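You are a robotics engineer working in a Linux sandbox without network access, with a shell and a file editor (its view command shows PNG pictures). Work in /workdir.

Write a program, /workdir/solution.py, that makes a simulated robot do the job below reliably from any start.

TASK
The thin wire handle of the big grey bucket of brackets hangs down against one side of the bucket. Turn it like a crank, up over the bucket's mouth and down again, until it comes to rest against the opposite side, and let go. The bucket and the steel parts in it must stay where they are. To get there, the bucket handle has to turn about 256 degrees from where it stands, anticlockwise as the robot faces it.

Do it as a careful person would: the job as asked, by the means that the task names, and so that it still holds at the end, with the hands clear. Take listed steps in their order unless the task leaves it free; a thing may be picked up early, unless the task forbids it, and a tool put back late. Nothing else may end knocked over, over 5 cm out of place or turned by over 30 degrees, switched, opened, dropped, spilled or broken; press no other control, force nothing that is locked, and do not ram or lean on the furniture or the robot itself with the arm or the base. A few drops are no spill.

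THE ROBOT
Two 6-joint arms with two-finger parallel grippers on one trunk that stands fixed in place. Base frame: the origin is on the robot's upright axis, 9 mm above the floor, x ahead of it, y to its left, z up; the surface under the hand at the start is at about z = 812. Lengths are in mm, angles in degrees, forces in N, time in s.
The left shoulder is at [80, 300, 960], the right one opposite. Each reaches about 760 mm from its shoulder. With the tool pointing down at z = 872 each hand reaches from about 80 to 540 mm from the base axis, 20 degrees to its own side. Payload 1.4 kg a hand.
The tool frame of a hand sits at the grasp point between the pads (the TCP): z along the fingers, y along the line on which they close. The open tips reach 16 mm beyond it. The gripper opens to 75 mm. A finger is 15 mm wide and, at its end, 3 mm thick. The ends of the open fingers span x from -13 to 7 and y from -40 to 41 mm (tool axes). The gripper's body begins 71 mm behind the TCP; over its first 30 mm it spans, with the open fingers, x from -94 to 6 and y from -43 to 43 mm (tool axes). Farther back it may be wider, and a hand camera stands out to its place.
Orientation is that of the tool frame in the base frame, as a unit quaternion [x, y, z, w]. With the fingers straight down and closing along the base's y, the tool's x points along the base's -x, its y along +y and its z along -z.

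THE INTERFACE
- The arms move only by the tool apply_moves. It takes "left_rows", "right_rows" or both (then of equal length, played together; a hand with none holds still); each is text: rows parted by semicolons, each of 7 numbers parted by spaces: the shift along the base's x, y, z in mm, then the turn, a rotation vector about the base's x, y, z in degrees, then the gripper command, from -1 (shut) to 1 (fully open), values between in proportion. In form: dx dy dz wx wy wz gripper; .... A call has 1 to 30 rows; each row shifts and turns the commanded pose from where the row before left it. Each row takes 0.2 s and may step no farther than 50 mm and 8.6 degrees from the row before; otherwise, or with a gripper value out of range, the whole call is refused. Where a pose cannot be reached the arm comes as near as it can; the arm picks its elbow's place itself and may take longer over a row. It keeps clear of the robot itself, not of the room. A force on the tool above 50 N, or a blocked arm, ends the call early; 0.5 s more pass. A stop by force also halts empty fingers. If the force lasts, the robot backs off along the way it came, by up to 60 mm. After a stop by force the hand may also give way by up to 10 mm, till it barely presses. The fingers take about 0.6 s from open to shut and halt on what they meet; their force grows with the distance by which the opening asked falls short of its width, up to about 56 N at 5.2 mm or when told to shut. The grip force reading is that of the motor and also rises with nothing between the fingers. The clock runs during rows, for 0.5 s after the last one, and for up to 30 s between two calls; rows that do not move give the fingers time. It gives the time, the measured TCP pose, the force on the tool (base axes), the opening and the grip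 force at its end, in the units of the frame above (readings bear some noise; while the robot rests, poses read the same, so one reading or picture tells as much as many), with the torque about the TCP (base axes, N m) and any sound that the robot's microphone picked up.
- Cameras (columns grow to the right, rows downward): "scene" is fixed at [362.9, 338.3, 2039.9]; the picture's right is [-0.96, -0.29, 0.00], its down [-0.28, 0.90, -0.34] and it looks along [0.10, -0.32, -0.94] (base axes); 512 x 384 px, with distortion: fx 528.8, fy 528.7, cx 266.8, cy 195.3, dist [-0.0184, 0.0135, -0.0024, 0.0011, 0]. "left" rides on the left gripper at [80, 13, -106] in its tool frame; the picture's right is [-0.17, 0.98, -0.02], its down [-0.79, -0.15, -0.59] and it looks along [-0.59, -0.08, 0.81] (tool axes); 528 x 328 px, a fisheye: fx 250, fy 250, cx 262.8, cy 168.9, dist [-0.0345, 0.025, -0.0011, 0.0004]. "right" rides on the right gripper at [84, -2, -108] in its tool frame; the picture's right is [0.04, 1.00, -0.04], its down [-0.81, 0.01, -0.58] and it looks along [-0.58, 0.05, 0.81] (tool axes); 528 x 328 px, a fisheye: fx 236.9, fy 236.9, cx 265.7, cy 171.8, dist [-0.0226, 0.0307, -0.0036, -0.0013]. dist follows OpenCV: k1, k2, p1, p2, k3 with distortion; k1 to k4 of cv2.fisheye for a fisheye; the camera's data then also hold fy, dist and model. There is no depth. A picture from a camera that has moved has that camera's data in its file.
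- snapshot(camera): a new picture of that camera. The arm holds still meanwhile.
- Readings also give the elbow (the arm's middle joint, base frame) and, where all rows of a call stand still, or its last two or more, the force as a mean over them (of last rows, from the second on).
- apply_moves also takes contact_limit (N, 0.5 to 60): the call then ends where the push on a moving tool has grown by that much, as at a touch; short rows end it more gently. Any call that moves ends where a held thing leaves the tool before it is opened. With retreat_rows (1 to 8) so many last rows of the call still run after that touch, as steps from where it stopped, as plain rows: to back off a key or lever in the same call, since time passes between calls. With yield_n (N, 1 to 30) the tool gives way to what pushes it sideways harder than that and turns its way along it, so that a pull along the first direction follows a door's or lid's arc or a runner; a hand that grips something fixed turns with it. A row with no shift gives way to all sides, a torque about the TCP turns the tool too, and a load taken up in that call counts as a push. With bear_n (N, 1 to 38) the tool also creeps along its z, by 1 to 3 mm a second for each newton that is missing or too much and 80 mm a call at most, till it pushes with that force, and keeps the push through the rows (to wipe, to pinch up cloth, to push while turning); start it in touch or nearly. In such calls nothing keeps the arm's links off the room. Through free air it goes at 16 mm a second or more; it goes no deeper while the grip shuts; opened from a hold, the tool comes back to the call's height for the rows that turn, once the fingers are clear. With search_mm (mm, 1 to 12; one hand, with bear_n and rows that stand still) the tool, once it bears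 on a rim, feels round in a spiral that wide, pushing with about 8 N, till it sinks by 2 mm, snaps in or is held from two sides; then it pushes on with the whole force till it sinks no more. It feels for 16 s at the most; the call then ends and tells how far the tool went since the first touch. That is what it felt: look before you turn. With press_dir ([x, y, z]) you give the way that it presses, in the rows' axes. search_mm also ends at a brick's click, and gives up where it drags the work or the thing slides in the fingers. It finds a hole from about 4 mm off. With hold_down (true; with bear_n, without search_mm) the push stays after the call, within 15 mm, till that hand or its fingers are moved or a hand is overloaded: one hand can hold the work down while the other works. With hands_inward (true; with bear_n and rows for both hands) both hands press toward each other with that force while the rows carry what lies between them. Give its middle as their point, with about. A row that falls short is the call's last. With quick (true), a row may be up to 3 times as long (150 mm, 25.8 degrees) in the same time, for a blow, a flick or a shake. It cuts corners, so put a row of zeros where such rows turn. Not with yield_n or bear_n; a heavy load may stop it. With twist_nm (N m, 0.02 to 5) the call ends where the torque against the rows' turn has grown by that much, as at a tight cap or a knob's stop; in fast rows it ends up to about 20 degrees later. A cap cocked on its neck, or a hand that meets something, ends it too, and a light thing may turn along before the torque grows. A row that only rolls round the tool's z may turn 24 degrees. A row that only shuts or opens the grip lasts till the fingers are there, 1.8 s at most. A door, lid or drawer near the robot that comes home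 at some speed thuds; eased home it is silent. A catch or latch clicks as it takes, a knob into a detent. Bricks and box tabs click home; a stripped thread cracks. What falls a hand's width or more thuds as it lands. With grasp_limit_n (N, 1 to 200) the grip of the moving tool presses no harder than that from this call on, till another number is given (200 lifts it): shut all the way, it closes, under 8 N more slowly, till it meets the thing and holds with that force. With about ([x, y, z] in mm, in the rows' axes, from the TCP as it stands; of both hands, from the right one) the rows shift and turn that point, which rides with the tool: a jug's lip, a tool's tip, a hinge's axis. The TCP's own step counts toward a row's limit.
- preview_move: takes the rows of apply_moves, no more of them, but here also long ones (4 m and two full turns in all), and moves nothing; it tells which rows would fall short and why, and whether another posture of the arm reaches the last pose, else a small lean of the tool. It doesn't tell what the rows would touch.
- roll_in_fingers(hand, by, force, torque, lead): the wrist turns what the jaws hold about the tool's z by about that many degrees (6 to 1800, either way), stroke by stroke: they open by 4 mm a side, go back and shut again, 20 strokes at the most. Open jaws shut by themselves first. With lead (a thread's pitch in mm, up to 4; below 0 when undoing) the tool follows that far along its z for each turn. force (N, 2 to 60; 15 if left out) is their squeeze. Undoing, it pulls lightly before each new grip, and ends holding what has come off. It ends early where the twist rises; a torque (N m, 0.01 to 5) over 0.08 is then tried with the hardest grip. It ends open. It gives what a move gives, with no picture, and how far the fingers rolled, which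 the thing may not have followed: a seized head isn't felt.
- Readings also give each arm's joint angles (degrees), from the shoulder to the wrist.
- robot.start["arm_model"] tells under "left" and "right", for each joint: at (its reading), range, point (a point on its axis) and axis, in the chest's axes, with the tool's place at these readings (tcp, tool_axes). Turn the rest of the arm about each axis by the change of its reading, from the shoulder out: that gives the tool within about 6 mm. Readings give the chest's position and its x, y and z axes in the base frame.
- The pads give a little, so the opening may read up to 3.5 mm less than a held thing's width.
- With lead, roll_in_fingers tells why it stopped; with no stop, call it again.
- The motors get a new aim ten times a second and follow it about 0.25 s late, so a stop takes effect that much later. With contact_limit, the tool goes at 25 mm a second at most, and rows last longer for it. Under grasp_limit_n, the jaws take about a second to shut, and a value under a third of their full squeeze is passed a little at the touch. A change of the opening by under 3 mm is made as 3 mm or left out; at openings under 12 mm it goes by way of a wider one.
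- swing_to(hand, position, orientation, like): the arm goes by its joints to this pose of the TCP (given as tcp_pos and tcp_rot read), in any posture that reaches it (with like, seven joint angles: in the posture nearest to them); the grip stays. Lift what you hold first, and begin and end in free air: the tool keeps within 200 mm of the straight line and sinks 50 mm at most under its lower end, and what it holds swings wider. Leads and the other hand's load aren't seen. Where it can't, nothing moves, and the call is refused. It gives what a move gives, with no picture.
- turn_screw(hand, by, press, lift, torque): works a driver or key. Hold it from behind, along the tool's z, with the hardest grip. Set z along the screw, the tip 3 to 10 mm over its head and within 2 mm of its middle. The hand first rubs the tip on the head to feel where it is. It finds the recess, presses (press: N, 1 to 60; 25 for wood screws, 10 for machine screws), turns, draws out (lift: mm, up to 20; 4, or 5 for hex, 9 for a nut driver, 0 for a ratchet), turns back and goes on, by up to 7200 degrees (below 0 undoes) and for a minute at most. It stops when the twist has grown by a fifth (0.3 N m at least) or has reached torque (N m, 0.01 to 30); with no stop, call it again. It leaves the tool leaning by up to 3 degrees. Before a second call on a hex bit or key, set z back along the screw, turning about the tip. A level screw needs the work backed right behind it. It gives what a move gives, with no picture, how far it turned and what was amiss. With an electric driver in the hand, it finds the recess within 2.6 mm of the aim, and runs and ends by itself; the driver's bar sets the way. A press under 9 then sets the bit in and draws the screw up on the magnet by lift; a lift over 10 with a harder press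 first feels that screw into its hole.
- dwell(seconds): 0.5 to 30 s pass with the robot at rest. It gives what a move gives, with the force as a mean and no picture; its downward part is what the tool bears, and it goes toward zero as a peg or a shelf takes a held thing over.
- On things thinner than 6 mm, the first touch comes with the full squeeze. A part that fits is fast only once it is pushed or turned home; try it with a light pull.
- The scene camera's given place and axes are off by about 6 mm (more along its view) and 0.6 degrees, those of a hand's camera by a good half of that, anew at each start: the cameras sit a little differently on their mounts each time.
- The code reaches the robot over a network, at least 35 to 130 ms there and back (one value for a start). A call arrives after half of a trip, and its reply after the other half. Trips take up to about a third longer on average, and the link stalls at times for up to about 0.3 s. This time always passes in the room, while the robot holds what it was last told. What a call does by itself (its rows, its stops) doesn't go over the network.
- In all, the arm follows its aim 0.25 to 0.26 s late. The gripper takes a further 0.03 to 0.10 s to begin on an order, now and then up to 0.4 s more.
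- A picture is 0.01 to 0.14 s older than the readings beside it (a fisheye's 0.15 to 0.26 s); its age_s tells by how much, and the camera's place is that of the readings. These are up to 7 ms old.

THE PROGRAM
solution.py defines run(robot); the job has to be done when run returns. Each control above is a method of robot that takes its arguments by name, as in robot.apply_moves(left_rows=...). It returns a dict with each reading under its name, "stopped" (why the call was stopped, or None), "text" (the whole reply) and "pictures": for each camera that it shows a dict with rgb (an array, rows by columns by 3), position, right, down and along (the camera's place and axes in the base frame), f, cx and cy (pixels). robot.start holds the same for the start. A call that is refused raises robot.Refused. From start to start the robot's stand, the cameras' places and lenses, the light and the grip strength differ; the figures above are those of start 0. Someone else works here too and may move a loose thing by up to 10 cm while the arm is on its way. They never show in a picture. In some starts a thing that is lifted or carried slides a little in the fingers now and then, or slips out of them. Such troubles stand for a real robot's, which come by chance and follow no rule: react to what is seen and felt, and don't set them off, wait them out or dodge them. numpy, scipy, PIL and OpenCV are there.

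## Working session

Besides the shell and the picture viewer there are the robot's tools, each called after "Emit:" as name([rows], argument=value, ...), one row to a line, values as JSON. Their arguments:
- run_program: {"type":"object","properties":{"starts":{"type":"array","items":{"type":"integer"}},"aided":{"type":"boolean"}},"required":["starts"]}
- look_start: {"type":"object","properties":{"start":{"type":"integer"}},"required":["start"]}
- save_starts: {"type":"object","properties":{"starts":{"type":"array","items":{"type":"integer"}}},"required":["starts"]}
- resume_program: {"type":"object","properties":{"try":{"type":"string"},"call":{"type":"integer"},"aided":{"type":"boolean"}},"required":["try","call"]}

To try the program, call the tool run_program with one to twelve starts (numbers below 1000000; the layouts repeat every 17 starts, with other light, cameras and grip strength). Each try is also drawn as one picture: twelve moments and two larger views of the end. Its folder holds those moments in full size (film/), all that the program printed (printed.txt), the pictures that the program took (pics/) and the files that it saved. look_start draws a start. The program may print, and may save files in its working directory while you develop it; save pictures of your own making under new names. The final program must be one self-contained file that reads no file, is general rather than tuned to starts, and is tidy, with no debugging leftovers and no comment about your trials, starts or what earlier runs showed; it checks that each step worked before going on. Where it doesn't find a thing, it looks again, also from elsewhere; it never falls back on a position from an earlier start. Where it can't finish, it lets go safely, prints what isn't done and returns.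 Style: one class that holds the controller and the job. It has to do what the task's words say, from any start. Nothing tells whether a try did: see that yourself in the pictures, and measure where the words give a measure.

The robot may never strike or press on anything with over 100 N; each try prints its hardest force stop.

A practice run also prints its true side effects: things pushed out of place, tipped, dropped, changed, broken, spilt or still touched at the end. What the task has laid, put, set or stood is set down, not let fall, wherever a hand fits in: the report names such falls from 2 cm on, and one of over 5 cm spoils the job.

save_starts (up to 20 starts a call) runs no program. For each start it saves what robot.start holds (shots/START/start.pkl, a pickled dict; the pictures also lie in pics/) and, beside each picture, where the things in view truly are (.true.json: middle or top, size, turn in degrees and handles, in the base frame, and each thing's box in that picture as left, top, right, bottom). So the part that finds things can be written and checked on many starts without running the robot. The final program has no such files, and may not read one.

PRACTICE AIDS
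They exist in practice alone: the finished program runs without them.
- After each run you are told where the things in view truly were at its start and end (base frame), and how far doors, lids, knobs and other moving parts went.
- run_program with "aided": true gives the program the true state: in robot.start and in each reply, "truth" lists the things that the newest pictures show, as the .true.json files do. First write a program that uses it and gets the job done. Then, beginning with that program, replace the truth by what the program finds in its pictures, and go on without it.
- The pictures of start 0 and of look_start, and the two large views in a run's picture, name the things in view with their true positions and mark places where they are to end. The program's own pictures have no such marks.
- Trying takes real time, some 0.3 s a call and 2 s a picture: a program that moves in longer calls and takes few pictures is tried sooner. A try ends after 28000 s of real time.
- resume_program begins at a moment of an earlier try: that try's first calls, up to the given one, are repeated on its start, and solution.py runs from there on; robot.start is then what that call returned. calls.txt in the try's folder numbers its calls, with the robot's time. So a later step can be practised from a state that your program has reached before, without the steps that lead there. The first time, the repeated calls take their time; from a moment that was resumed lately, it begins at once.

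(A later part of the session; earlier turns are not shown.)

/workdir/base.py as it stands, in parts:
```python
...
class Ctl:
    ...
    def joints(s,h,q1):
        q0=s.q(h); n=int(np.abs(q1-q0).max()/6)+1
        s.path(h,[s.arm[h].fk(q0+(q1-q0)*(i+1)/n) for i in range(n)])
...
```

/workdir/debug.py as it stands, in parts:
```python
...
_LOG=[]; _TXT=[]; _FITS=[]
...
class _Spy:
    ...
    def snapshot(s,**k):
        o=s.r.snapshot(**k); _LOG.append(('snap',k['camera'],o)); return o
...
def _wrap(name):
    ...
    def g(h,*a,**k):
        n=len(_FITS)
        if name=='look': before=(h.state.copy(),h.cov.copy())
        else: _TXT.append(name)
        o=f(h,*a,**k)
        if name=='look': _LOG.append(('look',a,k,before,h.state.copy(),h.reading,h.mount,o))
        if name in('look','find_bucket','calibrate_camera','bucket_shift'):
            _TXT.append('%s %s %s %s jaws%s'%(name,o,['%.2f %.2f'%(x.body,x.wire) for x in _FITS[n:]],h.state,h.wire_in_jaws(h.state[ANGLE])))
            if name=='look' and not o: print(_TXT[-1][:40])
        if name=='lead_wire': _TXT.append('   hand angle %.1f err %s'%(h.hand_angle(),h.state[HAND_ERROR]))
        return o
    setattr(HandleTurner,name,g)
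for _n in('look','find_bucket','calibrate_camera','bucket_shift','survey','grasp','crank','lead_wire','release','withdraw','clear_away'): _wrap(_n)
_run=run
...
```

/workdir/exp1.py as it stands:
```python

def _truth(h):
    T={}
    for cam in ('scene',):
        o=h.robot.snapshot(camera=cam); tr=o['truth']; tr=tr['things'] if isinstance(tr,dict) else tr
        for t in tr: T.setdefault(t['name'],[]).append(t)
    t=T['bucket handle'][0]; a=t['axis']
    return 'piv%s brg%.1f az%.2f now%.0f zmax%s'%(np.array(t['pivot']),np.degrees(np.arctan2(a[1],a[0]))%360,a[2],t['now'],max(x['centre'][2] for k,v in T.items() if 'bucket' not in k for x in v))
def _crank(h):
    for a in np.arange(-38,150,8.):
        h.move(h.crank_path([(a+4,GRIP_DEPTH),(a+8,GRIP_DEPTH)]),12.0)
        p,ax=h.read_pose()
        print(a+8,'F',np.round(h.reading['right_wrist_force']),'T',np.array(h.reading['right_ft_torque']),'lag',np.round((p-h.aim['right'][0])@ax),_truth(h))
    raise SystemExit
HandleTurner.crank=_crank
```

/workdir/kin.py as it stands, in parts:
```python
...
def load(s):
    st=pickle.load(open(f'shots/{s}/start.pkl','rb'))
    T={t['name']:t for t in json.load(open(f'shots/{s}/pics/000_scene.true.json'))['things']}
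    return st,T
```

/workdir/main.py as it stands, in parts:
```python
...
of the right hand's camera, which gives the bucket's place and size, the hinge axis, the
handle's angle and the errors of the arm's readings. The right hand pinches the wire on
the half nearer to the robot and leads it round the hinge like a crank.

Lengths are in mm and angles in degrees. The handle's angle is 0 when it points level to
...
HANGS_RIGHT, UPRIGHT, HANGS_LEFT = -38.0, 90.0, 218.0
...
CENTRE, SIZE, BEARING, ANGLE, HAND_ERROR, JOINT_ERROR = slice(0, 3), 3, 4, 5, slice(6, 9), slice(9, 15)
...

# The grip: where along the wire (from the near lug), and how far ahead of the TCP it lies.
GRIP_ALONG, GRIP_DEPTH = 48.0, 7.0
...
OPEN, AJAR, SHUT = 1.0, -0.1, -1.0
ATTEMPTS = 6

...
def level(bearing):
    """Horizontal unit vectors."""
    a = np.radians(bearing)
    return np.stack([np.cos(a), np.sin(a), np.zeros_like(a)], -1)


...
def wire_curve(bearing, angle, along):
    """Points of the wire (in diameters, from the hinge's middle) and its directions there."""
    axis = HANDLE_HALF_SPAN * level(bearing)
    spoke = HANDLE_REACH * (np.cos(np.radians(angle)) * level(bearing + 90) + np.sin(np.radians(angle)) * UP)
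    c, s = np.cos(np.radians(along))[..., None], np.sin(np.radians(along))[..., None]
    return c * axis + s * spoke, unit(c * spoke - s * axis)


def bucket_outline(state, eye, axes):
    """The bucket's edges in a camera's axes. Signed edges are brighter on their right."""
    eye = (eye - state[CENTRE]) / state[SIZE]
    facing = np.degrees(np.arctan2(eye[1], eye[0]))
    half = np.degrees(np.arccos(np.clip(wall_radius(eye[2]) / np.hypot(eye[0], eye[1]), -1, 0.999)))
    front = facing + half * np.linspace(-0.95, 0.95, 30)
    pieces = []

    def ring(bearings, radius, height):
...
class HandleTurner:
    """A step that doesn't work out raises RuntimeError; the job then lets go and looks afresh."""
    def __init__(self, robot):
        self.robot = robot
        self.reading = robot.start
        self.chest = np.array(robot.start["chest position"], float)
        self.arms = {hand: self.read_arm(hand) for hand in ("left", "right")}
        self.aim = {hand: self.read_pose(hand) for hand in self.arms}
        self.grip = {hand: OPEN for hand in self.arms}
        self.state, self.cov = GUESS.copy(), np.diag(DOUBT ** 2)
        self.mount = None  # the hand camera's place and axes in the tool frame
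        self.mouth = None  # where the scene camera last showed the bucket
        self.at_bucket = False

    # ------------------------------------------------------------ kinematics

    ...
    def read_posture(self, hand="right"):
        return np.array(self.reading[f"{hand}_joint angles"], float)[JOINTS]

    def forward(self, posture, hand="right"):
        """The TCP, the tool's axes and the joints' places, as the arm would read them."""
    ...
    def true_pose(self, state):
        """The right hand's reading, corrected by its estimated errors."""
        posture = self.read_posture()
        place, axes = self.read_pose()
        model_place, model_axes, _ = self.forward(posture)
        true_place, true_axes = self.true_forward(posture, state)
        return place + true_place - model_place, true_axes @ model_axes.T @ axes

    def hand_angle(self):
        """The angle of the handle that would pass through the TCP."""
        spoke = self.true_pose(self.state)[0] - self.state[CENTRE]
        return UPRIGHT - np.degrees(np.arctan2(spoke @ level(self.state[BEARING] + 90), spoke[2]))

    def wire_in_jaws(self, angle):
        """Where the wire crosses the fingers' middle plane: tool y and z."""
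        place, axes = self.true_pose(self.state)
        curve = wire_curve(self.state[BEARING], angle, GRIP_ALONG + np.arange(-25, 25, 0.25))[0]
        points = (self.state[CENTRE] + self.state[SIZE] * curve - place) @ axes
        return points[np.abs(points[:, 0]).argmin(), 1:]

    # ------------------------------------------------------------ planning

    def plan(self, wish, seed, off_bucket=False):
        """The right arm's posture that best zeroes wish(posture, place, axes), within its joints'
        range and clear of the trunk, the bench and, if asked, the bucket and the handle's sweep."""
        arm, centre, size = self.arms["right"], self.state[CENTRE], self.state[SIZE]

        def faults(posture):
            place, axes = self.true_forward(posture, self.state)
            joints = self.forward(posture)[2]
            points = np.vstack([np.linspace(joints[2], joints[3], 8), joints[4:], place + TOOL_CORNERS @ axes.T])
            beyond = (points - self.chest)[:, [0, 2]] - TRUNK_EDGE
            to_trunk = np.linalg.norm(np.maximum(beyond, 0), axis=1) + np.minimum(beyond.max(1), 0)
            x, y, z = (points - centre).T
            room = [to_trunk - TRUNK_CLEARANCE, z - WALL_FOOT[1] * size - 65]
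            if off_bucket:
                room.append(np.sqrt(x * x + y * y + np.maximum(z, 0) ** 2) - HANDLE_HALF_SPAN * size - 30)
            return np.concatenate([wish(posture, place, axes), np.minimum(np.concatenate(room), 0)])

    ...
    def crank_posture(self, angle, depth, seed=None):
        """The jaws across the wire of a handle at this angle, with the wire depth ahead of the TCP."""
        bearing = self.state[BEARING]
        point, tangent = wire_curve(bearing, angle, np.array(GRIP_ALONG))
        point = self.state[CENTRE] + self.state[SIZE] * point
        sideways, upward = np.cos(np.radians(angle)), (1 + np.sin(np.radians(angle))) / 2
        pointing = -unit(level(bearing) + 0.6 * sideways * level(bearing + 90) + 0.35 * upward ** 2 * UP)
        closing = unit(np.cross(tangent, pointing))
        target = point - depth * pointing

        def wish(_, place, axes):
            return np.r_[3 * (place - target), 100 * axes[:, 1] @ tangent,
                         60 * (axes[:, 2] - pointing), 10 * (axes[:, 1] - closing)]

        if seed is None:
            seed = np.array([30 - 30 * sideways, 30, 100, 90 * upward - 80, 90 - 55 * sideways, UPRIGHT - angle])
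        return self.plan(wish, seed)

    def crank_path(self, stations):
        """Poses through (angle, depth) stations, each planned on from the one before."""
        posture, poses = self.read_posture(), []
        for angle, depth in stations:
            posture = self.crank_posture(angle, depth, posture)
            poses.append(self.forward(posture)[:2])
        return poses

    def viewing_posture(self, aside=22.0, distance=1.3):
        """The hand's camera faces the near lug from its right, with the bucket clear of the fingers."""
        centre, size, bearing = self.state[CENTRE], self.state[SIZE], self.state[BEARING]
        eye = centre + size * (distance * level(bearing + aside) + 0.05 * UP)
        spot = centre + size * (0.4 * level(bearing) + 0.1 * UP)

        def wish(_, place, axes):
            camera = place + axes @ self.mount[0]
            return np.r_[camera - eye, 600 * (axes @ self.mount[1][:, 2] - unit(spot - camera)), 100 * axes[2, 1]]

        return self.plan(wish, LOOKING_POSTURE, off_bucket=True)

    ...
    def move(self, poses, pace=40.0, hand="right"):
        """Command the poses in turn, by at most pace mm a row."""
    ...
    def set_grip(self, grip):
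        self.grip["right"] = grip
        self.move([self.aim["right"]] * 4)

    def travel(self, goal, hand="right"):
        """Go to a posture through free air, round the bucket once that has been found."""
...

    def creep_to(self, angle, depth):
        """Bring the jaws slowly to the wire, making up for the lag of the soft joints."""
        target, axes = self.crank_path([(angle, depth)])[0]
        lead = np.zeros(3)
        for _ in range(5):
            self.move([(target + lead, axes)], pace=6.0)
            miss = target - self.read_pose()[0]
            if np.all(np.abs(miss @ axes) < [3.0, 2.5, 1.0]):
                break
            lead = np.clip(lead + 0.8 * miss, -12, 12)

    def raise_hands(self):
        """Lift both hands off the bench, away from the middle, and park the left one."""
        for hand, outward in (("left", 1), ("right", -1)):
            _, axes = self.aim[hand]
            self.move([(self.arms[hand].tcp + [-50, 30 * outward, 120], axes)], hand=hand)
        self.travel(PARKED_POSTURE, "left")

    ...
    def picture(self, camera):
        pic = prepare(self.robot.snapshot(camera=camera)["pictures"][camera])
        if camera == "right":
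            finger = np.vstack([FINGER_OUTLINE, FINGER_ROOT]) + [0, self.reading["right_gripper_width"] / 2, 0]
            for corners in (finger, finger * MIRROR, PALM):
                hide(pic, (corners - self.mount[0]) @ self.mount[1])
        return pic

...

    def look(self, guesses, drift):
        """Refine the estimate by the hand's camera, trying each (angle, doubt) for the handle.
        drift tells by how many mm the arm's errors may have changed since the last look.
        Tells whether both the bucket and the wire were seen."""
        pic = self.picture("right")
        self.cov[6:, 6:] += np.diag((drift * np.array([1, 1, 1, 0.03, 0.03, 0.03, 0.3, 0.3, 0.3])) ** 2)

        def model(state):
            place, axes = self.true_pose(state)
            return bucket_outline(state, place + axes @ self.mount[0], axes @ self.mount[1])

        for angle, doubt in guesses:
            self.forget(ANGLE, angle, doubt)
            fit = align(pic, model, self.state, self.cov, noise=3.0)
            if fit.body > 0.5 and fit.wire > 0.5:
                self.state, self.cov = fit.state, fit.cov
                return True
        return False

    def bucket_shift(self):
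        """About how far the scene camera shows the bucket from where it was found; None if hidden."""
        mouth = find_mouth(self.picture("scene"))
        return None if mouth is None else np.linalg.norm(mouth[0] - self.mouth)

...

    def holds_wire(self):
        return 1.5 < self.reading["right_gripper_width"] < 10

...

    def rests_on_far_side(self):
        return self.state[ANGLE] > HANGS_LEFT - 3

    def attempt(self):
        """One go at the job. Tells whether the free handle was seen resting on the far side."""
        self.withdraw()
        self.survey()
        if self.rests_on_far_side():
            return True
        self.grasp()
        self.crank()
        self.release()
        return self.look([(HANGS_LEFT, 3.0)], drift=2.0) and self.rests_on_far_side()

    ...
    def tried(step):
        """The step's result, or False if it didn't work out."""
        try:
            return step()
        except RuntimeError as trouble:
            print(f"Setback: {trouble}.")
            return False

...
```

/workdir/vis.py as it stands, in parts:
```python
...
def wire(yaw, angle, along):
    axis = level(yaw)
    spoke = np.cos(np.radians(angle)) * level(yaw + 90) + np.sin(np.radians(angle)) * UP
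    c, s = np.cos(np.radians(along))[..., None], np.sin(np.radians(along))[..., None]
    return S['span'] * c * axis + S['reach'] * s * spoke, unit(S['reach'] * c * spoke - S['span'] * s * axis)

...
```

View /workdir/m.png

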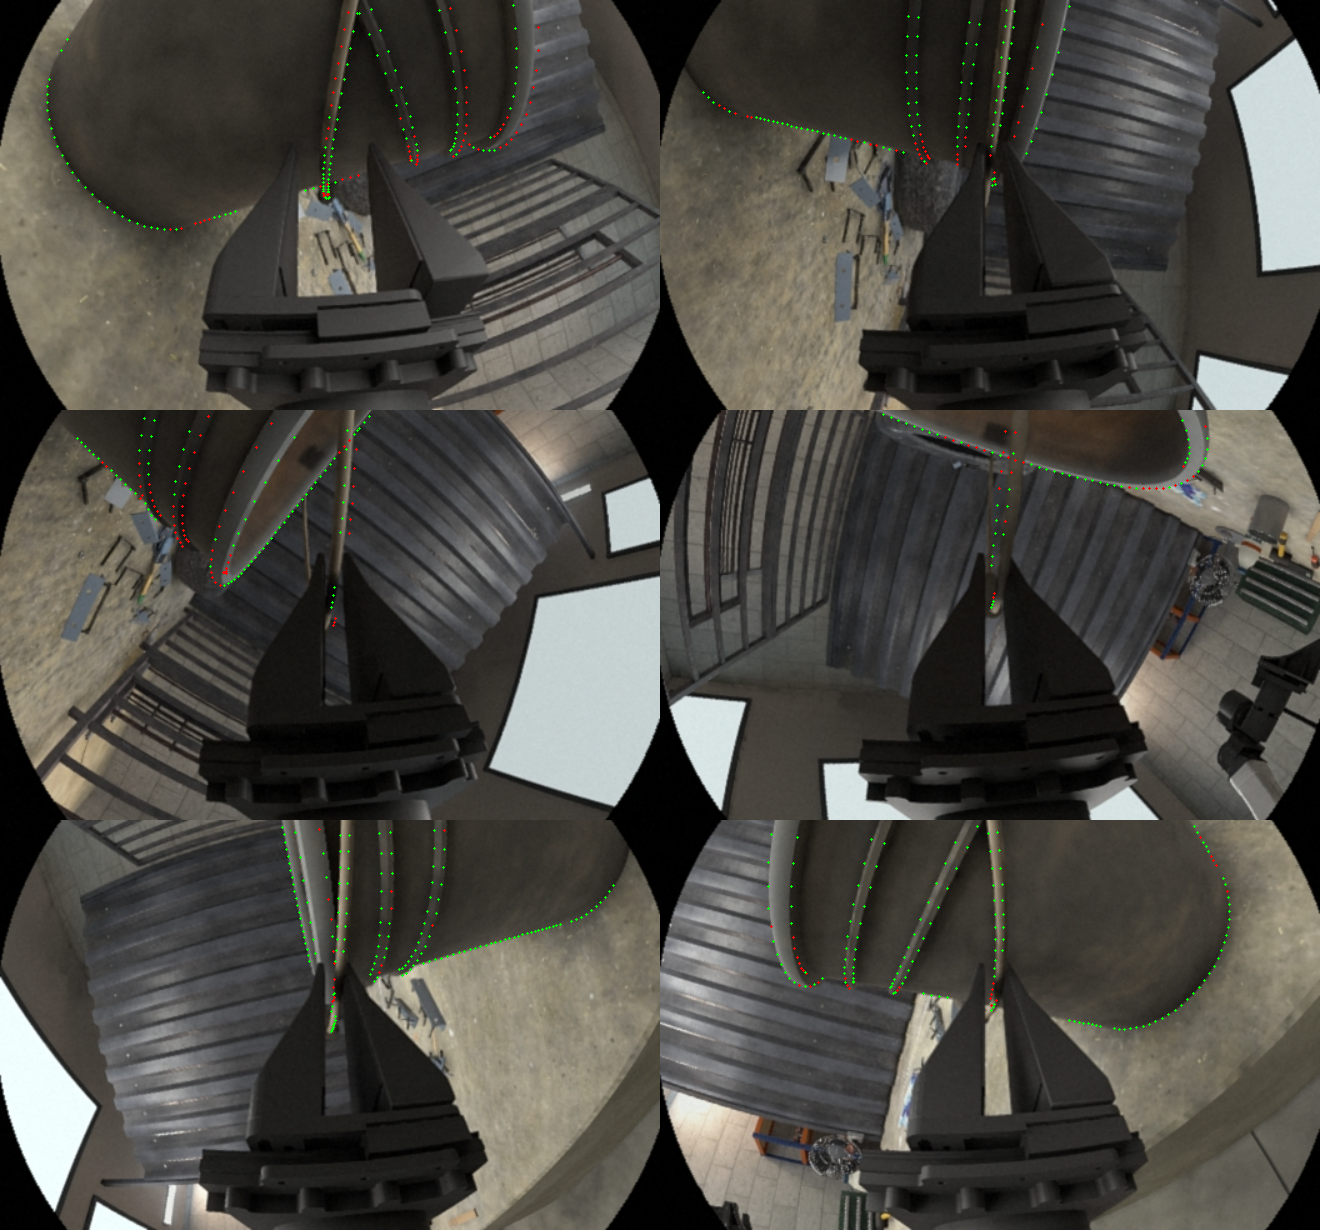

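```bash
cd /workdir && cp main.py main_pinch.py && python - <<'E'
s=open('main.py').read()
def rep(a,b):
    global s
    assert s.count(a)==1,(s.count(a),a)
    s=s.replace(a,b)
def between(a,b,new):
    global s
    i=s.index(a); j=s.index(b,i); s=s[:i]+new+s[j:]
rep('''handle's angle and the errors of the arm's readings. The right hand pinches the wire on
the half nearer to the robot and leads it round the hinge like a crank.
''','''handle's angle and the errors of the arm's readings. The right hand closes round the wire
on the half nearer to the robot and leads it round the hinge like a crank. It holds the
wire loosely, so that it can turn the handle but can't drag or rock the bucket.
''')
between('# The grip: where','ATTEMPTS','''# The grip: where along the wire (from the near lug), and how far ahead of the TCP the wire lies.
GRIP_ALONG = 48.0
DEEP, SHALLOW, NEAR, HOVER = -6.0, 8.0, 28.0, 72.0
OPEN, AJAR, LOOSE, SHUT = 1.0, -0.1, -0.77, -1.0
''')
rep('''def bucket_outline(''','''def grip_depth(angle):
    """Beside the bucket there is room for the fingertips alone; above it the hold is deeper."""
    return np.interp(abs(angle - UPRIGHT), [40, 60], [DEEP, SHALLOW])


def bucket_outline(''')
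rep('''        self.at_bucket = False

    # ----''','''        self.lead = np.zeros(3)  # how far to aim off at the wire, as the soft joints lag
        self.at_bucket = False

    # ----''')
between('    def hand_angle(self):','    # ------------------------------------------------------------ planning','''    def hand_angle(self):
        """The angle of a handle that passes midway between the fingertips."""
        place, axes = self.true_pose(self.state)
        spoke = place + SHALLOW * axes[:, 2] - self.state[CENTRE]
        return UPRIGHT - np.degrees(np.arctan2(spoke @ level(self.state[BEARING] + 90), spoke[2]))

    def grip_point(self, angle):
        """Where to take the wire of a handle at this angle, and its direction there."""
        point, tangent = wire_curve(self.state[BEARING], angle, np.array(GRIP_ALONG))
        return self.state[CENTRE] + self.state[SIZE] * point, tangent

''')
rep('np.linspace(joints[2], joints[3], 8)','np.linspace(joints[2], joints[3], 24)')
rep('''        point, tangent = wire_curve(bearing, angle, np.array(GRIP_ALONG))
        point = self.state[CENTRE] + self.state[SIZE] * point
''','''        point, tangent = self.grip_point(angle)
''')
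rep('''        target = point - depth * pointing
''','')
rep('3 * (place - target), 100','3 * (place + depth * axes[:, 2] - point), 100')
between('    def crank_path(self','    def viewing_posture','')
between('    def creep_to(self','    def raise_hands','''    def follow(self, stations, pace):
        """Go through (angle, depth) stations, each planned on from the one before."""
        posture, poses = self.read_posture(), []
        for angle, depth in stations:
            posture = self.crank_posture(angle, depth, posture)
            place, axes, _ = self.forward(posture)
            poses.append((place + self.lead, axes))
        self.move(poses, pace)

    def aim_off(self, angle, depth):
        """Make up for most of the hand's distance from a station. Gives that distance in tool axes."""
        place, axes = self.true_pose(self.state)
        miss = self.grip_point(angle)[0] - depth * axes[:, 2] - place
        self.lead = np.clip(self.lead + 0.6 * miss, -15, 15)
        return miss @ axes

    def creep_to(self, angle, depth):
        """Bring the jaws slowly and exactly to a station."""
        for _ in range(8):
            self.follow([(angle, depth)], pace=6.0)
            if np.all(np.abs(self.aim_off(angle, depth)) < [4.0, 3.5, 1.5]):
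                return
        raise RuntimeError("the jaws don't get to the wire")

''')
between('    def look(self','        pic = self.picture("right")','''    def look(self, guesses, drift, share=0.55):
        """Refine the estimate by the hand's camera, trying each (angle, doubt) for the handle.
        drift tells by how many mm the arm's errors may have changed since the last look.
        Tells whether the bucket and at least this share of the wire's edges were seen."""
''')
rep('fit.body > 0.5 and fit.wire > 0.5','fit.body > 0.5 and fit.wire > share')
between('    def holds_wire(self)','    def rests_on_far_side','''    def sees_wire_in_jaws(self):
        seen = self.look([(self.hand_angle(), 1.5)], drift=1.5, share=0.35)
        return seen and abs(self.state[ANGLE] - self.hand_angle()) < 3

    def feels_wire_in_jaws(self):
        self.set_grip(SHUT)
        width = self.reading["right_gripper_width"]
        self.set_grip(LOOSE)
        return width > 1.5

    def holds_wire(self):
        return self.sees_wire_in_jaws() or self.feels_wire_in_jaws()

    def grasp(self):
        """Close in on the wire, looking at each stop, and close the jaws loosely round it."""
        hanging = self.state[ANGLE] < HANGS_RIGHT + 3

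        def look_at_wire(drift, share):
            if not self.look([(HANGS_RIGHT, 0.5) if hanging else (self.state[ANGLE], 3.0)] * 2, drift, share):
                raise RuntimeError("the wire isn't where it was seen before")

        self.grip["right"], self.lead = AJAR, np.zeros(3)
        self.travel(self.crank_posture(self.state[ANGLE], HOVER))
        self.at_bucket = True
        if (self.bucket_shift() or 0) > 10:
            raise RuntimeError("the bucket has moved")
        look_at_wire(drift=2.0, share=0.5)
        for depth in (NEAR, SHALLOW + 4):
            self.creep_to(self.state[ANGLE] + 1, depth)
            look_at_wire(drift=1.0, share=0.35)
        self.creep_to(self.state[ANGLE] + 1, SHALLOW)
        self.set_grip(LOOSE)

    def lead_wire(self, start, end, pace):
        """Lead the wire along a part of its arc, and make sure that it has come along."""
        angles = np.linspace(start, end, int(abs(end - start) / 4) + 2)[1:]
        self.follow(zip(angles, grip_depth(angles)), pace)
        if not self.holds_wire():
            self.set_grip(AJAR)
            raise RuntimeError("the wire isn't between the jaws")
        self.aim_off(self.hand_angle(), grip_depth(end))

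    def crank(self, side):
        """Turn the handle to one side, and ease it down until it lies against the bucket."""
        start = self.hand_angle()
        stops = np.linspace(start, side, int(abs(side - start) / 16) + 2)
        for here, there in zip(stops, stops[1:]):
            self.lead_wire(here, there, pace=5.0 if there == side else 12.0)
        step = np.sign(side - UPRIGHT) * 1.5
        for angle in side + step * np.arange(5):
            if (side - self.state[ANGLE]) / step < 1:
                return
            self.lead_wire(angle, angle + step, pace=3.0)
        raise RuntimeError("the handle stops short of the bucket's side")

    def release(self):
        """Open, and draw the fingers off the wire."""
        self.set_grip(AJAR)
        angle = self.hand_angle()
        self.follow([(angle, depth) for depth in np.linspace(grip_depth(angle) + 5, NEAR + 6, 5)], pace=6.0)

    def lay_handle_down(self):
        if self.holds_wire():
            self.crank(HANGS_LEFT if self.hand_angle() > UPRIGHT else HANGS_RIGHT)

    def withdraw(self):
        """Let go safely, back out of the handle's sweep and come round to the robot's side."""
        if not self.at_bucket:
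            return
        if self.grip["right"] < AJAR:
            self.tried(self.lay_handle_down)
            self.release()
        angle = float(np.clip(self.hand_angle(), HANGS_RIGHT, HANGS_LEFT))
        if angle > UPRIGHT + 20:
            angles = np.arange(angle, UPRIGHT, -8)
            stations = zip(angles, np.minimum(NEAR + 10 + 0.7 * (angle - angles), HOVER + 15))
        else:
            stations = [(angle, NEAR), (angle, HOVER)]
        self.follow(stations, pace=30.0)
        self.at_bucket = False
        self.travel(self.viewing_posture())

''')
rep('        self.crank()\n','        self.crank(HANGS_LEFT)\n')
open('main.py','w').write(s)

d=open('debug.py').read()
d=d.replace("'%s %s %s %s jaws%s'%","'%s %s %s %s'%").replace(",h.state,h.wire_in_jaws(h.state[ANGLE])))",",h.state))")
d=d.replace("        if name=='lead_wire': _TXT.append('   hand angle %.1f err %s'%(h.hand_angle(),h.state[HAND_ERROR]))\n","""        if name=='aim_off':
            _TXT[-1]='   aim_off %.1f %.1f hand %.1f wire %.1f miss %s lead %s'%(*a,h.hand_angle(),h.state[ANGLE],o,h.lead)
            _LOG.append(('aim',a,h.hand_angle(),h.state[ANGLE],o,h.lead,h.grip['right']))
        if name=='feels_wire_in_jaws': print('pinch test',o)
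""").replace("'lead_wire','release'","'aim_off','feels_wire_in_jaws','release'").replace("h.mount,o))","h.mount,o)); _LOG.append(('fits',o,[(x.body,x.wire) for x in _FITS[n:]],h.state[ANGLE],h.grip['right']))")
open('debug.py','w').write(d)
E
cat main.py debug.py > solution.py; python -c "import solution"; python -m pyflakes main.py
cat > summ.py <<'E'
import pickle,glob,sys,numpy as np
np.set_printoptions(precision=0,suppress=True,linewidth=200)
for d in sorted(sum([glob.glob('runs/%s*'%p) for p in sys.argv[1:]],[])):
    L=pickle.load(open(d+'/log.pkl','rb')); s=int(d.split('start')[1])
    A=[e for e in L if e[0]=='aim' and e[6]<-.5]; F=[e for e in L if e[0]=='fits']
    pre=[f for f in F if f[4]>-.5]; cr=[f for f in F if f[4]<-.5]
    print(s,'L%d'%(s%17),'creeps',sum(e[0]=='aim' and e[6]>-.5 for e in L),'dz',' '.join('%d'%round(a[4][2]) for a in A),'end %.1f %.1f'%A[-1][2:4],
      '| free',' '.join('%d/%d'%(100*f[2][-1][0],100*f[2][-1][1]) for f in pre),'| min %d/%d'%tuple(100*np.min([f[2][-1] for f in cr],0)),'fails',sum(not f[1] for f in F))
E
```

```text
python3.13: No module named pyflakes
```

Emit:
run_program(starts=[215,223,227,229])

```text
start 215: the program ran to its end; ended at 77 s after 58 calls; force stops 0; side effects: none; picture: runs/011_start215/film.png
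truly, at the start (base frame, mm): bucket handle middle [574.0, -139.0, 969.0], turned to -38.0 degrees (shut -38.0, open 218.0); wide bolt strap middle [533.0, -86.0, 970.0], turned -11.0 degrees; narrow bolt strap middle [525.0, -90.0, 961.0], turned 172.0 degrees; rusty bracket middle [481.0, -34.0, 928.0], turned 103.0 degrees; narrow bolt strap middle [455.0, -37.0, 1001.0], turned 12.0 degrees; scaly bracket middle [459.0, -562.0, 807.0], turned -96.0 degrees; bare bracket middle [516.0, -57.0, 972.0], turned 8.0 degrees; wide bolt strap middle [481.0, 17.0, 986.0], turned 11.0 degrees; bucket middle [523.0, -23.0, 946.0], turned 43.0 degrees; bare bracket middle [529.0, -22.0, 928.0], turned 102.0 degrees; rusty bracket middle [484.0, 7.0, 972.0], turned 11.0 degrees; wide bolt strap middle [526.0, -15.0, 975.0], turned 103.0 degrees; rust-spotted bracket middle [573.0, -570.0, 807.0], turned -99.0 degrees; bare bracket middle [576.0, -8.0, 928.0], turned 104.0 degrees; wire brush middle [363.0, -615.0, 814.0], turned -75.0 degrees; wide bolt strap middle [768.0, -104.0, 798.0], turned -114.0 degrees
truly, at the end (base frame, mm): bucket handle middle [473.0, 94.0, 969.0], turned to 218.0 degrees (shut -38.0, open 218.0); wire brush middle [363.0, -615.0, 814.0], turned -75.0 degrees; scaly bracket middle [459.0, -562.0, 807.0], turned -96.0 degrees; rust-spotted bracket middle [573.0, -570.0, 807.0], turned -99.0 degrees; spanner middle [353.0, -896.0, 796.0], turned -98.0 degrees
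truly, parts that move: bucket handle turns from -38 (shut) to 218 (open) degrees: -38 at the start, -38 to 218 on the way, 218 at the end
The handle rests against the far side, 256 degrees round.

start 223: the program ran to its end; ended at 72 s after 55 calls; force stops 0; side effects: none; picture: runs/011_start223/film.png
truly, at the start (base frame, mm): bucket handle middle [667.0, -96.0, 865.0], turned to -38.0 degrees (shut -38.0, open 218.0); narrow bolt strap middle [551.0, -20.0, 893.0], turned 20.0 degrees; wide bolt strap middle [568.0, 30.0, 880.0], turned 19.0 degrees; scaly bracket middle [616.0, -477.0, 722.0], turned -79.0 degrees; rusty bracket middle [571.0, 21.0, 868.0], turned 19.0 degrees; wide bolt strap middle [625.0, -54.0, 865.0], turned -5.0 degrees; wire brush middle [527.0, -537.0, 727.0], turned -90.0 degrees; narrow bolt strap middle [618.0, -59.0, 857.0], turned 179.0 degrees; rusty bracket middle [574.0, -15.0, 829.0], turned 111.0 degrees; rusty bracket middle [595.0, 34.0, 794.0], turned 22.0 degrees; bare bracket middle [607.0, -31.0, 868.0], turned 16.0 degrees; bare bracket middle [560.0, -24.0, 759.0], turned -69.0 degrees; bare bracket middle [589.0, 49.0, 724.0], turned -161.0 degrees; wide bolt strap middle [610.0, 6.0, 870.0], turned 110.0 degrees; bucket middle [609.0, 0.0, 845.0], turned 51.0 degrees; bare bracket middle [614.0, 1.0, 829.0], turned 110.0 degrees
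truly, at the end (base frame, mm): bucket handle middle [551.0, 96.0, 864.0], turned to 218.0 degrees (shut -38.0, open 218.0); wire brush middle [527.0, -537.0, 727.0], turned -90.0 degrees; scaly bracket middle [616.0, -477.0, 722.0], turned -79.0 degrees; brush can middle [523.0, 806.0, 762.0], turned -84.0 degrees
truly, parts that move: bucket handle turns from -38 (shut) to 218 (open) degrees: -38 at the start, -38 to 218 on the way, 218 at the end
The handle rests against the far side, 255 degrees round.

start 227: the program ran to its end; ended at 70 s after 55 calls; force stops 0; side effects: none; picture: runs/011_start227/film.png
truly, at the start (base frame, mm): bucket handle middle [702.0, -187.0, 889.0], turned to -38.0 degrees (shut -38.0, open 218.0); narrow bolt strap middle [597.0, -91.0, 918.0], turned 11.0 degrees; wide bolt strap middle [666.0, -137.0, 889.0], turned -14.0 degrees; rusty bracket middle [620.0, -89.0, 852.0], turned 101.0 degrees; bare bracket middle [605.0, -96.0, 780.0], turned -78.0 degrees; narrow bolt strap middle [658.0, -141.0, 881.0], turned 169.0 degrees; bare bracket middle [652.0, -111.0, 892.0], turned 6.0 degrees; bare bracket middle [668.0, -131.0, 816.0], turned 9.0 degrees; rusty bracket middle [623.0, -52.0, 892.0], turned 9.0 degrees; bucket middle [659.0, -80.0, 869.0], turned 42.0 degrees; wide bolt strap middle [622.0, -43.0, 904.0], turned 10.0 degrees; bare bracket middle [664.0, -80.0, 852.0], turned 101.0 degrees; bare bracket middle [647.0, -81.0, 780.0], turned -80.0 degrees; wide bolt strap middle [661.0, -74.0, 894.0], turned 101.0 degrees; wire brush middle [496.0, -589.0, 749.0], turned -101.0 degrees; scaly bracket middle [592.0, -581.0, 742.0], turned -79.0 degrees
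truly, at the end (base frame, mm): bucket handle middle [616.0, 27.0, 889.0], turned to 218.0 degrees (shut -38.0, open 218.0); wire brush middle [496.0, -589.0, 749.0], turned -101.0 degrees; scaly bracket middle [592.0, -581.0, 742.0], turned -79.0 degrees
truly, parts that move: bucket handle turns from -38 (shut) to 218 (open) degrees: -38 at the start, -38 to 218 on the way, 218 at the end
The handle rests against the far side, 256 degrees round.

start 229: the program ran to its end; ended at 72 s after 57 calls; force stops 0; side effects: none; picture: runs/011_start229/film.png
truly, at the start (base frame, mm): bucket handle middle [638.0, -128.0, 874.0], turned to -38.0 degrees (shut -38.0, open 218.0); narrow bolt strap middle [522.0, -46.0, 903.0], turned 18.0 degrees; wide bolt strap middle [596.0, -83.0, 874.0], turned -7.0 degrees; narrow bolt strap middle [589.0, -88.0, 866.0], turned 176.0 degrees; rusty bracket middle [545.0, -41.0, 837.0], turned 108.0 degrees; bare bracket middle [579.0, -58.0, 877.0], turned 13.0 degrees; bare bracket middle [597.0, -76.0, 801.0], turned 16.0 degrees; wide bolt strap middle [541.0, 6.0, 889.0], turned 16.0 degrees; scaly bracket middle [576.0, -519.0, 727.0], turned -87.0 degrees; rusty bracket middle [544.0, -3.0, 877.0], turned 16.0 degrees; bucket middle [582.0, -27.0, 854.0], turned 49.0 degrees; bare bracket middle [588.0, -26.0, 837.0], turned 108.0 degrees; bare bracket middle [589.0, -32.0, 801.0], turned 17.0 degrees; wide bolt strap middle [584.0, -20.0, 880.0], turned 108.0 degrees; wire brush middle [488.0, -571.0, 732.0], turned -78.0 degrees; rusty bracket middle [569.0, 9.0, 801.0], turned 19.0 degrees
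truly, at the end (base frame, mm): bucket handle middle [527.0, 74.0, 874.0], turned to 218.0 degrees (shut -38.0, open 218.0); wire brush middle [488.0, -571.0, 732.0], turned -78.0 degrees; scaly bracket middle [576.0, -519.0, 727.0], turned -87.0 degrees; brush can middle [526.0, 807.0, 768.0], turned -86.0 degrees
truly, parts that move: bucket handle turns from -38 (shut) to 218 (open) degrees: -38 at the start, -38 to 218 on the way, 218 at the end
The handle rests against the far side, 255 degrees round.
```

```bash
cd /workdir && python summ.py 011
```

```text
215 L11 creeps 5 dz -1 -4 -1 -2 1 -1 -2 4 0 1 -2 -3 -2 -2 1 2 1 end 216.5 216.5 | free 80/97 79/84 69/76 65/64 80/92 | min 53/38 fails 0
223 L2 creeps 4 dz 1 0 -2 -3 1 -3 -3 -1 6 0 -3 -1 -2 -4 3 2 end 216.6 217.2 | free 84/98 81/82 81/93 80/86 88/88 | min 65/45 fails 0
227 L6 creeps 4 dz 0 1 0 -2 -2 -4 -2 -2 5 2 -1 -2 -2 -1 1 -1 end 216.9 217.4 | free 74/100 81/90 82/93 74/83 84/95 | min 64/47 fails 0
229 L8 creeps 4 dz 0 -1 0 -2 -1 -3 -2 -2 5 -1 -2 -2 -1 -2 1 0 -1 end 217.2 217.3 | free 78/97 80/93 83/92 77/82 84/89 | min 62/36 fails 0
```

```bash
cd /workdir && sed -n '/^crank/,/^clear/p' runs/011_start223/trace.txt | cut -c1-125 | tail -32;  sed -n '/^grasp/,/^clear/p' runs/011_start215/trace.txt | cut -c1-135 | head -36
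```

```text
   t38.9 r n4 p[ 519.  -45. 1094.] q[ 28.   8. 101.  -3.  86.  -2.] F[6. 2. 3.] w8.9  
look True ['0.86 0.87'] [611.3   1.  951.  294.4 211.1  88.7  -1.5  -2.1  -2.1  -0.1   0.2   0.5   3.4   0.8   0.8]
   aim_off 89.1 -6.0 hand 89.1 wire 88.7 miss [-0.9 -0.1 -1.2] lead [-0.3 -2.5  2.5]
   t40.9 r n4 p[ 497.  -16. 1096.] q[ 39.   8. 102.  -5. 105. -15.] F[3. 2. 4.] w8.9  
look True ['0.83 0.45'] [611.5   1.  951.  294.5 211.  104.5  -1.8  -2.5  -1.9  -0.    0.2   0.5   3.3   0.7   0.7]
   aim_off 104.5 -6.0 hand 104.5 wire 104.5 miss [ 4.5 -0.3  5.5] lead [ 2.3 -2.6 -0.9]
   t42.8 r n4 p[ 484.   12. 1073.] q[ 48.  14. 102. -10. 122. -28.] F[-1.  0. -2.] w8.9  
look True ['0.80 0.70'] [611.6   1.  951.1 294.5 211.  121.5  -1.8  -2.5  -2.2  -0.    0.2   0.5   3.3   0.5   0.6]
   aim_off 120.8 -6.0 hand 120.8 wire 121.5 miss [-1.2 -1.4  0.2] lead [ 2.8 -2.7  0.1]
   t44.9 r n4 p[ 465.   32. 1052.] q[ 55.  20. 102. -17. 135. -41.] F[4. 4. 1.] w8.9  
look True ['0.74 0.69'] [611.7   1.2 951.  294.7 211.1 137.   -0.7  -2.3  -2.3  -0.1   0.1   0.5   3.4   0.5   0.3]
   aim_off 136.1 -0.2 hand 136.1 wire 137.0 miss [-1.5 -1.2 -2.5] lead [ 1.6 -2.6  1.6]
   t46.9 r n4 p[ 444.   48. 1022.] q[ 60.  27. 104. -28. 144. -54.] F[ 1. -2.  1.] w8.9  
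look True ['0.79 0.78'] [611.7   1.2 950.9 294.7 211.1 153.6  -0.3  -1.9  -2.5  -0.    0.1   0.5   3.3   0.5   0. ]
   aim_off 153.5 8.0 hand 153.5 wire 153.6 miss [-1.2 -0.1 -1.1] lead [ 1. -2.  2.]
   t49.0 r n4 p[438.  57. 990.] q[ 62.  36. 105. -42. 150. -70.] F[-0. -1.  2.] w8.9  
look True ['0.76 0.88'] [611.7   1.3 950.9 294.8 211.1 169.2   0.7  -1.7  -3.2  -0.1   0.1   0.4   3.2   0.5   0. ]
   aim_off 168.6 8.0 hand 168.6 wire 169.2 miss [-1.   0.  -1.8] lead [-0.1 -1.4  2.2]
   t51.0 r n4 p[436.  57. 955.] q[ 62.  44. 107. -56. 151. -86.] F[0. 0. 2.] w8.9  
look True ['0.79 0.97'] [611.7   1.4 950.7 294.9 211.1 185.    2.9  -1.2  -4.3  -0.1  -0.    0.4   3.2   0.   -0.1]
   aim_off 184.7 8.0 hand 184.7 wire 185.0 miss [-0.7  0.4 -3.6] lead [-2.3 -1.   2.1]
   t53.1 r n4 p[434.  48. 923.] q[ 62.  50. 109. -67. 150. -99.] F[1. 0. 2.] w8.9  
look True ['0.91 0.92'] [611.7   1.3 950.7 294.8 211.1 200.6   2.3  -0.6  -4.6  -0.1  -0.    0.3   3.2  -0.   -0.2]
   aim_off 199.9 8.0 hand 199.9 wire 200.6 miss [-1.6 -0.5  2.5] lead [-0.8 -0.   2. ]
   t55.9 r n8 p[444.  34. 892.] q[  59.   54.  113.  -70.  146. -107.] F[-1. -0.  2.] w8.9  
look True ['0.88 0.86'] [611.7   1.4 950.7 294.9 211.1 217.2   2.2  -0.2  -4.5  -0.1  -0.    0.3   3.2  -0.1  -0.2]
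   aim_off 216.6 8.0 hand 216.6 wire 217.2 miss [-0.9 -0.4  1.5] lead [0.1 0.6 1.9]
release
   t58.1 r n4 p[445.  35. 894.] q[  59.   54.  113.  -71.  145. -108.] F[-0.  1.  2.] w33.8  
   t60.0 r n6 p[422.  37. 893.] q[ 62.  46. 115. -53. 148. -93.] F[ 1.  1. -4.] w33.8  
look True ['0.89 0.88'] [612.    1.4 950.8 295.  211.1 217.5   3.9  -1.4  -4.1  -0.1  -0.1   0.3   3.4   0.4   0. ]
clear_away
grasp
   t15.9 r n24 p[ 423. -239.  979.] q[-18.  24. 146. -73.  20. 116.] F[-2.  2.  4.] w34.2  
bucket_shift
bucket_shift 0.0 [] [ 534.5  -27.6 1063.5  337.7  202.4  -38.1    0.1   -0.1    0.2   -0.    -0.    -0.1   -2.4    3.8   -3.5]
look True ['0.80 0.85'] [ 531.   -24.1 1065.7  335.5  203.4  -38.1   -0.4   -0.3   -0.8   -0.     0.4   -0.    -1.9    2.6   -4.9]
   t19.1 r n8 p[ 448. -207.  984.] q[-11.  25. 142. -70.  27. 116.] F[-3. -0.  2.] w34.2  
   aim_off -37.1 28.0 hand -34.0 wire -38.1 miss [-3.1 -1.6  4.2] lead [ 2.6  1.  -1.8]
   t19.9 r n1 p[ 451. -206.  981.] q[-11.  25. 141. -70.  27. 116.] F[-3. -1.  1.] w34.2  
   aim_off -37.1 28.0 hand -34.8 wire -38.1 miss [-0.8  0.1  1.7] lead [ 3.6  1.5 -2. ]
   t20.8 r n1 p[ 452. -205.  980.] q[-11.  26. 141. -70.  28. 116.] F[-2. -0.  2.] w34.2  
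   aim_off -37.1 28.0 hand -35.0 wire -38.1 miss [0.2 0.6 0.5] lead [ 3.8  1.7 -1.6]
look True ['0.70 0.77'] [ 531.1  -22.6 1065.   336.3  203.6  -38.1    0.    -1.3   -0.8   -0.     0.3    0.1   -1.7    2.3   -5.1]
   t22.6 r n3 p[ 462. -190.  981.] q[ -8.  26. 139. -69.  30. 116.] F[-3. -1.  3.] w34.2  
   aim_off -37.1 12.0 hand -36.3 wire -38.1 miss [-1.3 -1.1 -0.2] lead [ 4.   1.3 -2.6]
look True ['0.65 0.65'] [ 530.9  -22.8 1065.2  336.3  203.5  -38.1    0.4   -1.7   -1.    -0.     0.3    0.    -1.7    2.3   -5. ]
   t24.1 r n1 p[ 464. -187.  980.] q[ -7.  27. 138. -68.  31. 116.] F[-4. -1.  1.] w34.2  
   aim_off -37.1 8.0 hand -37.1 wire -38.1 miss [-0.2 -0.1  0. ] lead [ 4.1  1.2 -2.6]
   t25.7 r n4 p[ 465. -187.  979.] q[ -7.  27. 138. -68.  31. 116.] F[-3. -1.  0.] w8.3  
crank
   t27.2 r n4 p[ 472. -202. 1002.] q[-10.  24. 132. -59.  24. 107.] F[ 2. -1. -5.] w8.3  
look True ['0.63 0.69'] [ 531.2  -22.9 1065.3  336.6  203.4  -26.7    0.3   -1.2   -1.6   -0.     0.3   -0.    -1.7    2.2   -4.9]
   aim_off -26.7 8.0 hand -26.7 wire -26.7 miss [ 2.6  0.1 -0.9] lead [ 2.6  1.7 -2.1]
   t29.3 r n4 p[ 478. -211. 1043.] q[-11.  17. 124. -39.  22.  91.] F[-1.  1. -4.] w8.3  
look True ['0.81 0.69'] [ 531.2  -22.9 1065.3  336.6  203.4  -10.     0.3   -1.2   -1.5   -0.     0.3   -0.    -1.8    2.2   -5. ]
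   aim_off -10.1 8.0 hand -10.1 wire -10.0 miss [ 2.1 -0.4 -3.5] lead [ 0.3  0.7 -2.1]
   t31.3 r n4 p[ 474. -211. 1084.] q[-11.   9. 117. -19.  23.  74.] F[ 1.  0. -3.] w8.3  
look True ['0.67 0.63'] [ 531.2  -23.  1065.5  336.4  203.3    5.8    0.8   -2.3   -1.5   -0.     0.3    0.    -1.8    2.3   -4.9]
   aim_off 5.8 8.0 hand 5.8 wire 5.8 miss [ 0.2 -0.1 -1.3] lead [-0.3  0.1 -2.1]
   t33.3 r n4 p[ 469. -200. 1123.] q[ -9.   3. 109.  -1.  28.  58.] F[-1. -1. -4.] w8.3  
look True ['0.66 0.74'] [ 531.2  -23.1 1065.6  336.4  203.3   21.9    1.3   -2.9   -1.4   -0.     0.3    0.    -2.     2.3   -4.9]
   aim_off 22.0 8.0 hand 22.0 wire 21.9 miss [ 0.5  0.  -1.5] lead [-1.1 -0.4 -2. ]
   t35.3 r n4 p[ 462. -173. 1153.] q[ -3.  -2. 102.  12.  40.  44.] F[-2. -0. -4.] w8.3  
look True ['0.65 0.83'] [ 531.3  -23.  1065.6  336.5  203.3   38.2    1.6   -2.9   -2.4   -0.     0.3    0.    -2.2    2.2   -4.6]
   aim_off 38.3 -0.7 hand 38.3 wire 38.2 miss [-3.5  0.5  0.8] lead [ 0.6 -0.9 -0.7]
   t37.5 r n4 p[ 455. -139. 1177.] q[ 7. -5. 95. 22. 55. 32.] F[-5.  0. -6.] w8.3  
look True ['0.73 0.95'] [ 531.6  -23.  1065.6  336.8  203.2   55.4    1.3   -3.    -3.1   -0.     0.3   -0.    -2.3    2.    -4.6]
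```

```bash
cd /workdir && sed -i 's/seen = self.look(\[(self.hand_angle(), 1.5)\], drift=1.5, share=0.35)/seen = self.look([(self.hand_angle(), 1.5)], drift=1.0, share=0.35)/' main.py && python - <<'E'
s=open('exp1.py').read()
s=s[:s.index('def _crank')]+'''
def _now(h):
    return [t for t in h.robot.r.snapshot(camera='scene')['truth'] if t['name']=='bucket handle'][0]['now']
_SL=[0,60,165]; _lw=HandleTurner.lead_wire
def _lead(h,start,end,pace):
    if _SL and start>_SL[0]:
        _SL.pop(0); a0=_now(h); seq=[]
        for d in np.arange(11,26,1.0):
            h.follow([(start,d)],4.0); p,ax=h.true_pose(h.state); seq.append(round(float((h.grip_point(h.hand_angle())[0]-p)@ax[:,2]),1))
            if abs(_now(h)-a0)>8: break
        print('slip from',a0,seq[-3:],_truth(h))
    _lw(h,start,end,pace)
HandleTurner.lead_wire=_lead
'''
open('exp3.py','w').write(s)
E
cat main.py debug.py exp3.py > solution.py
```

```text
(no output)
```

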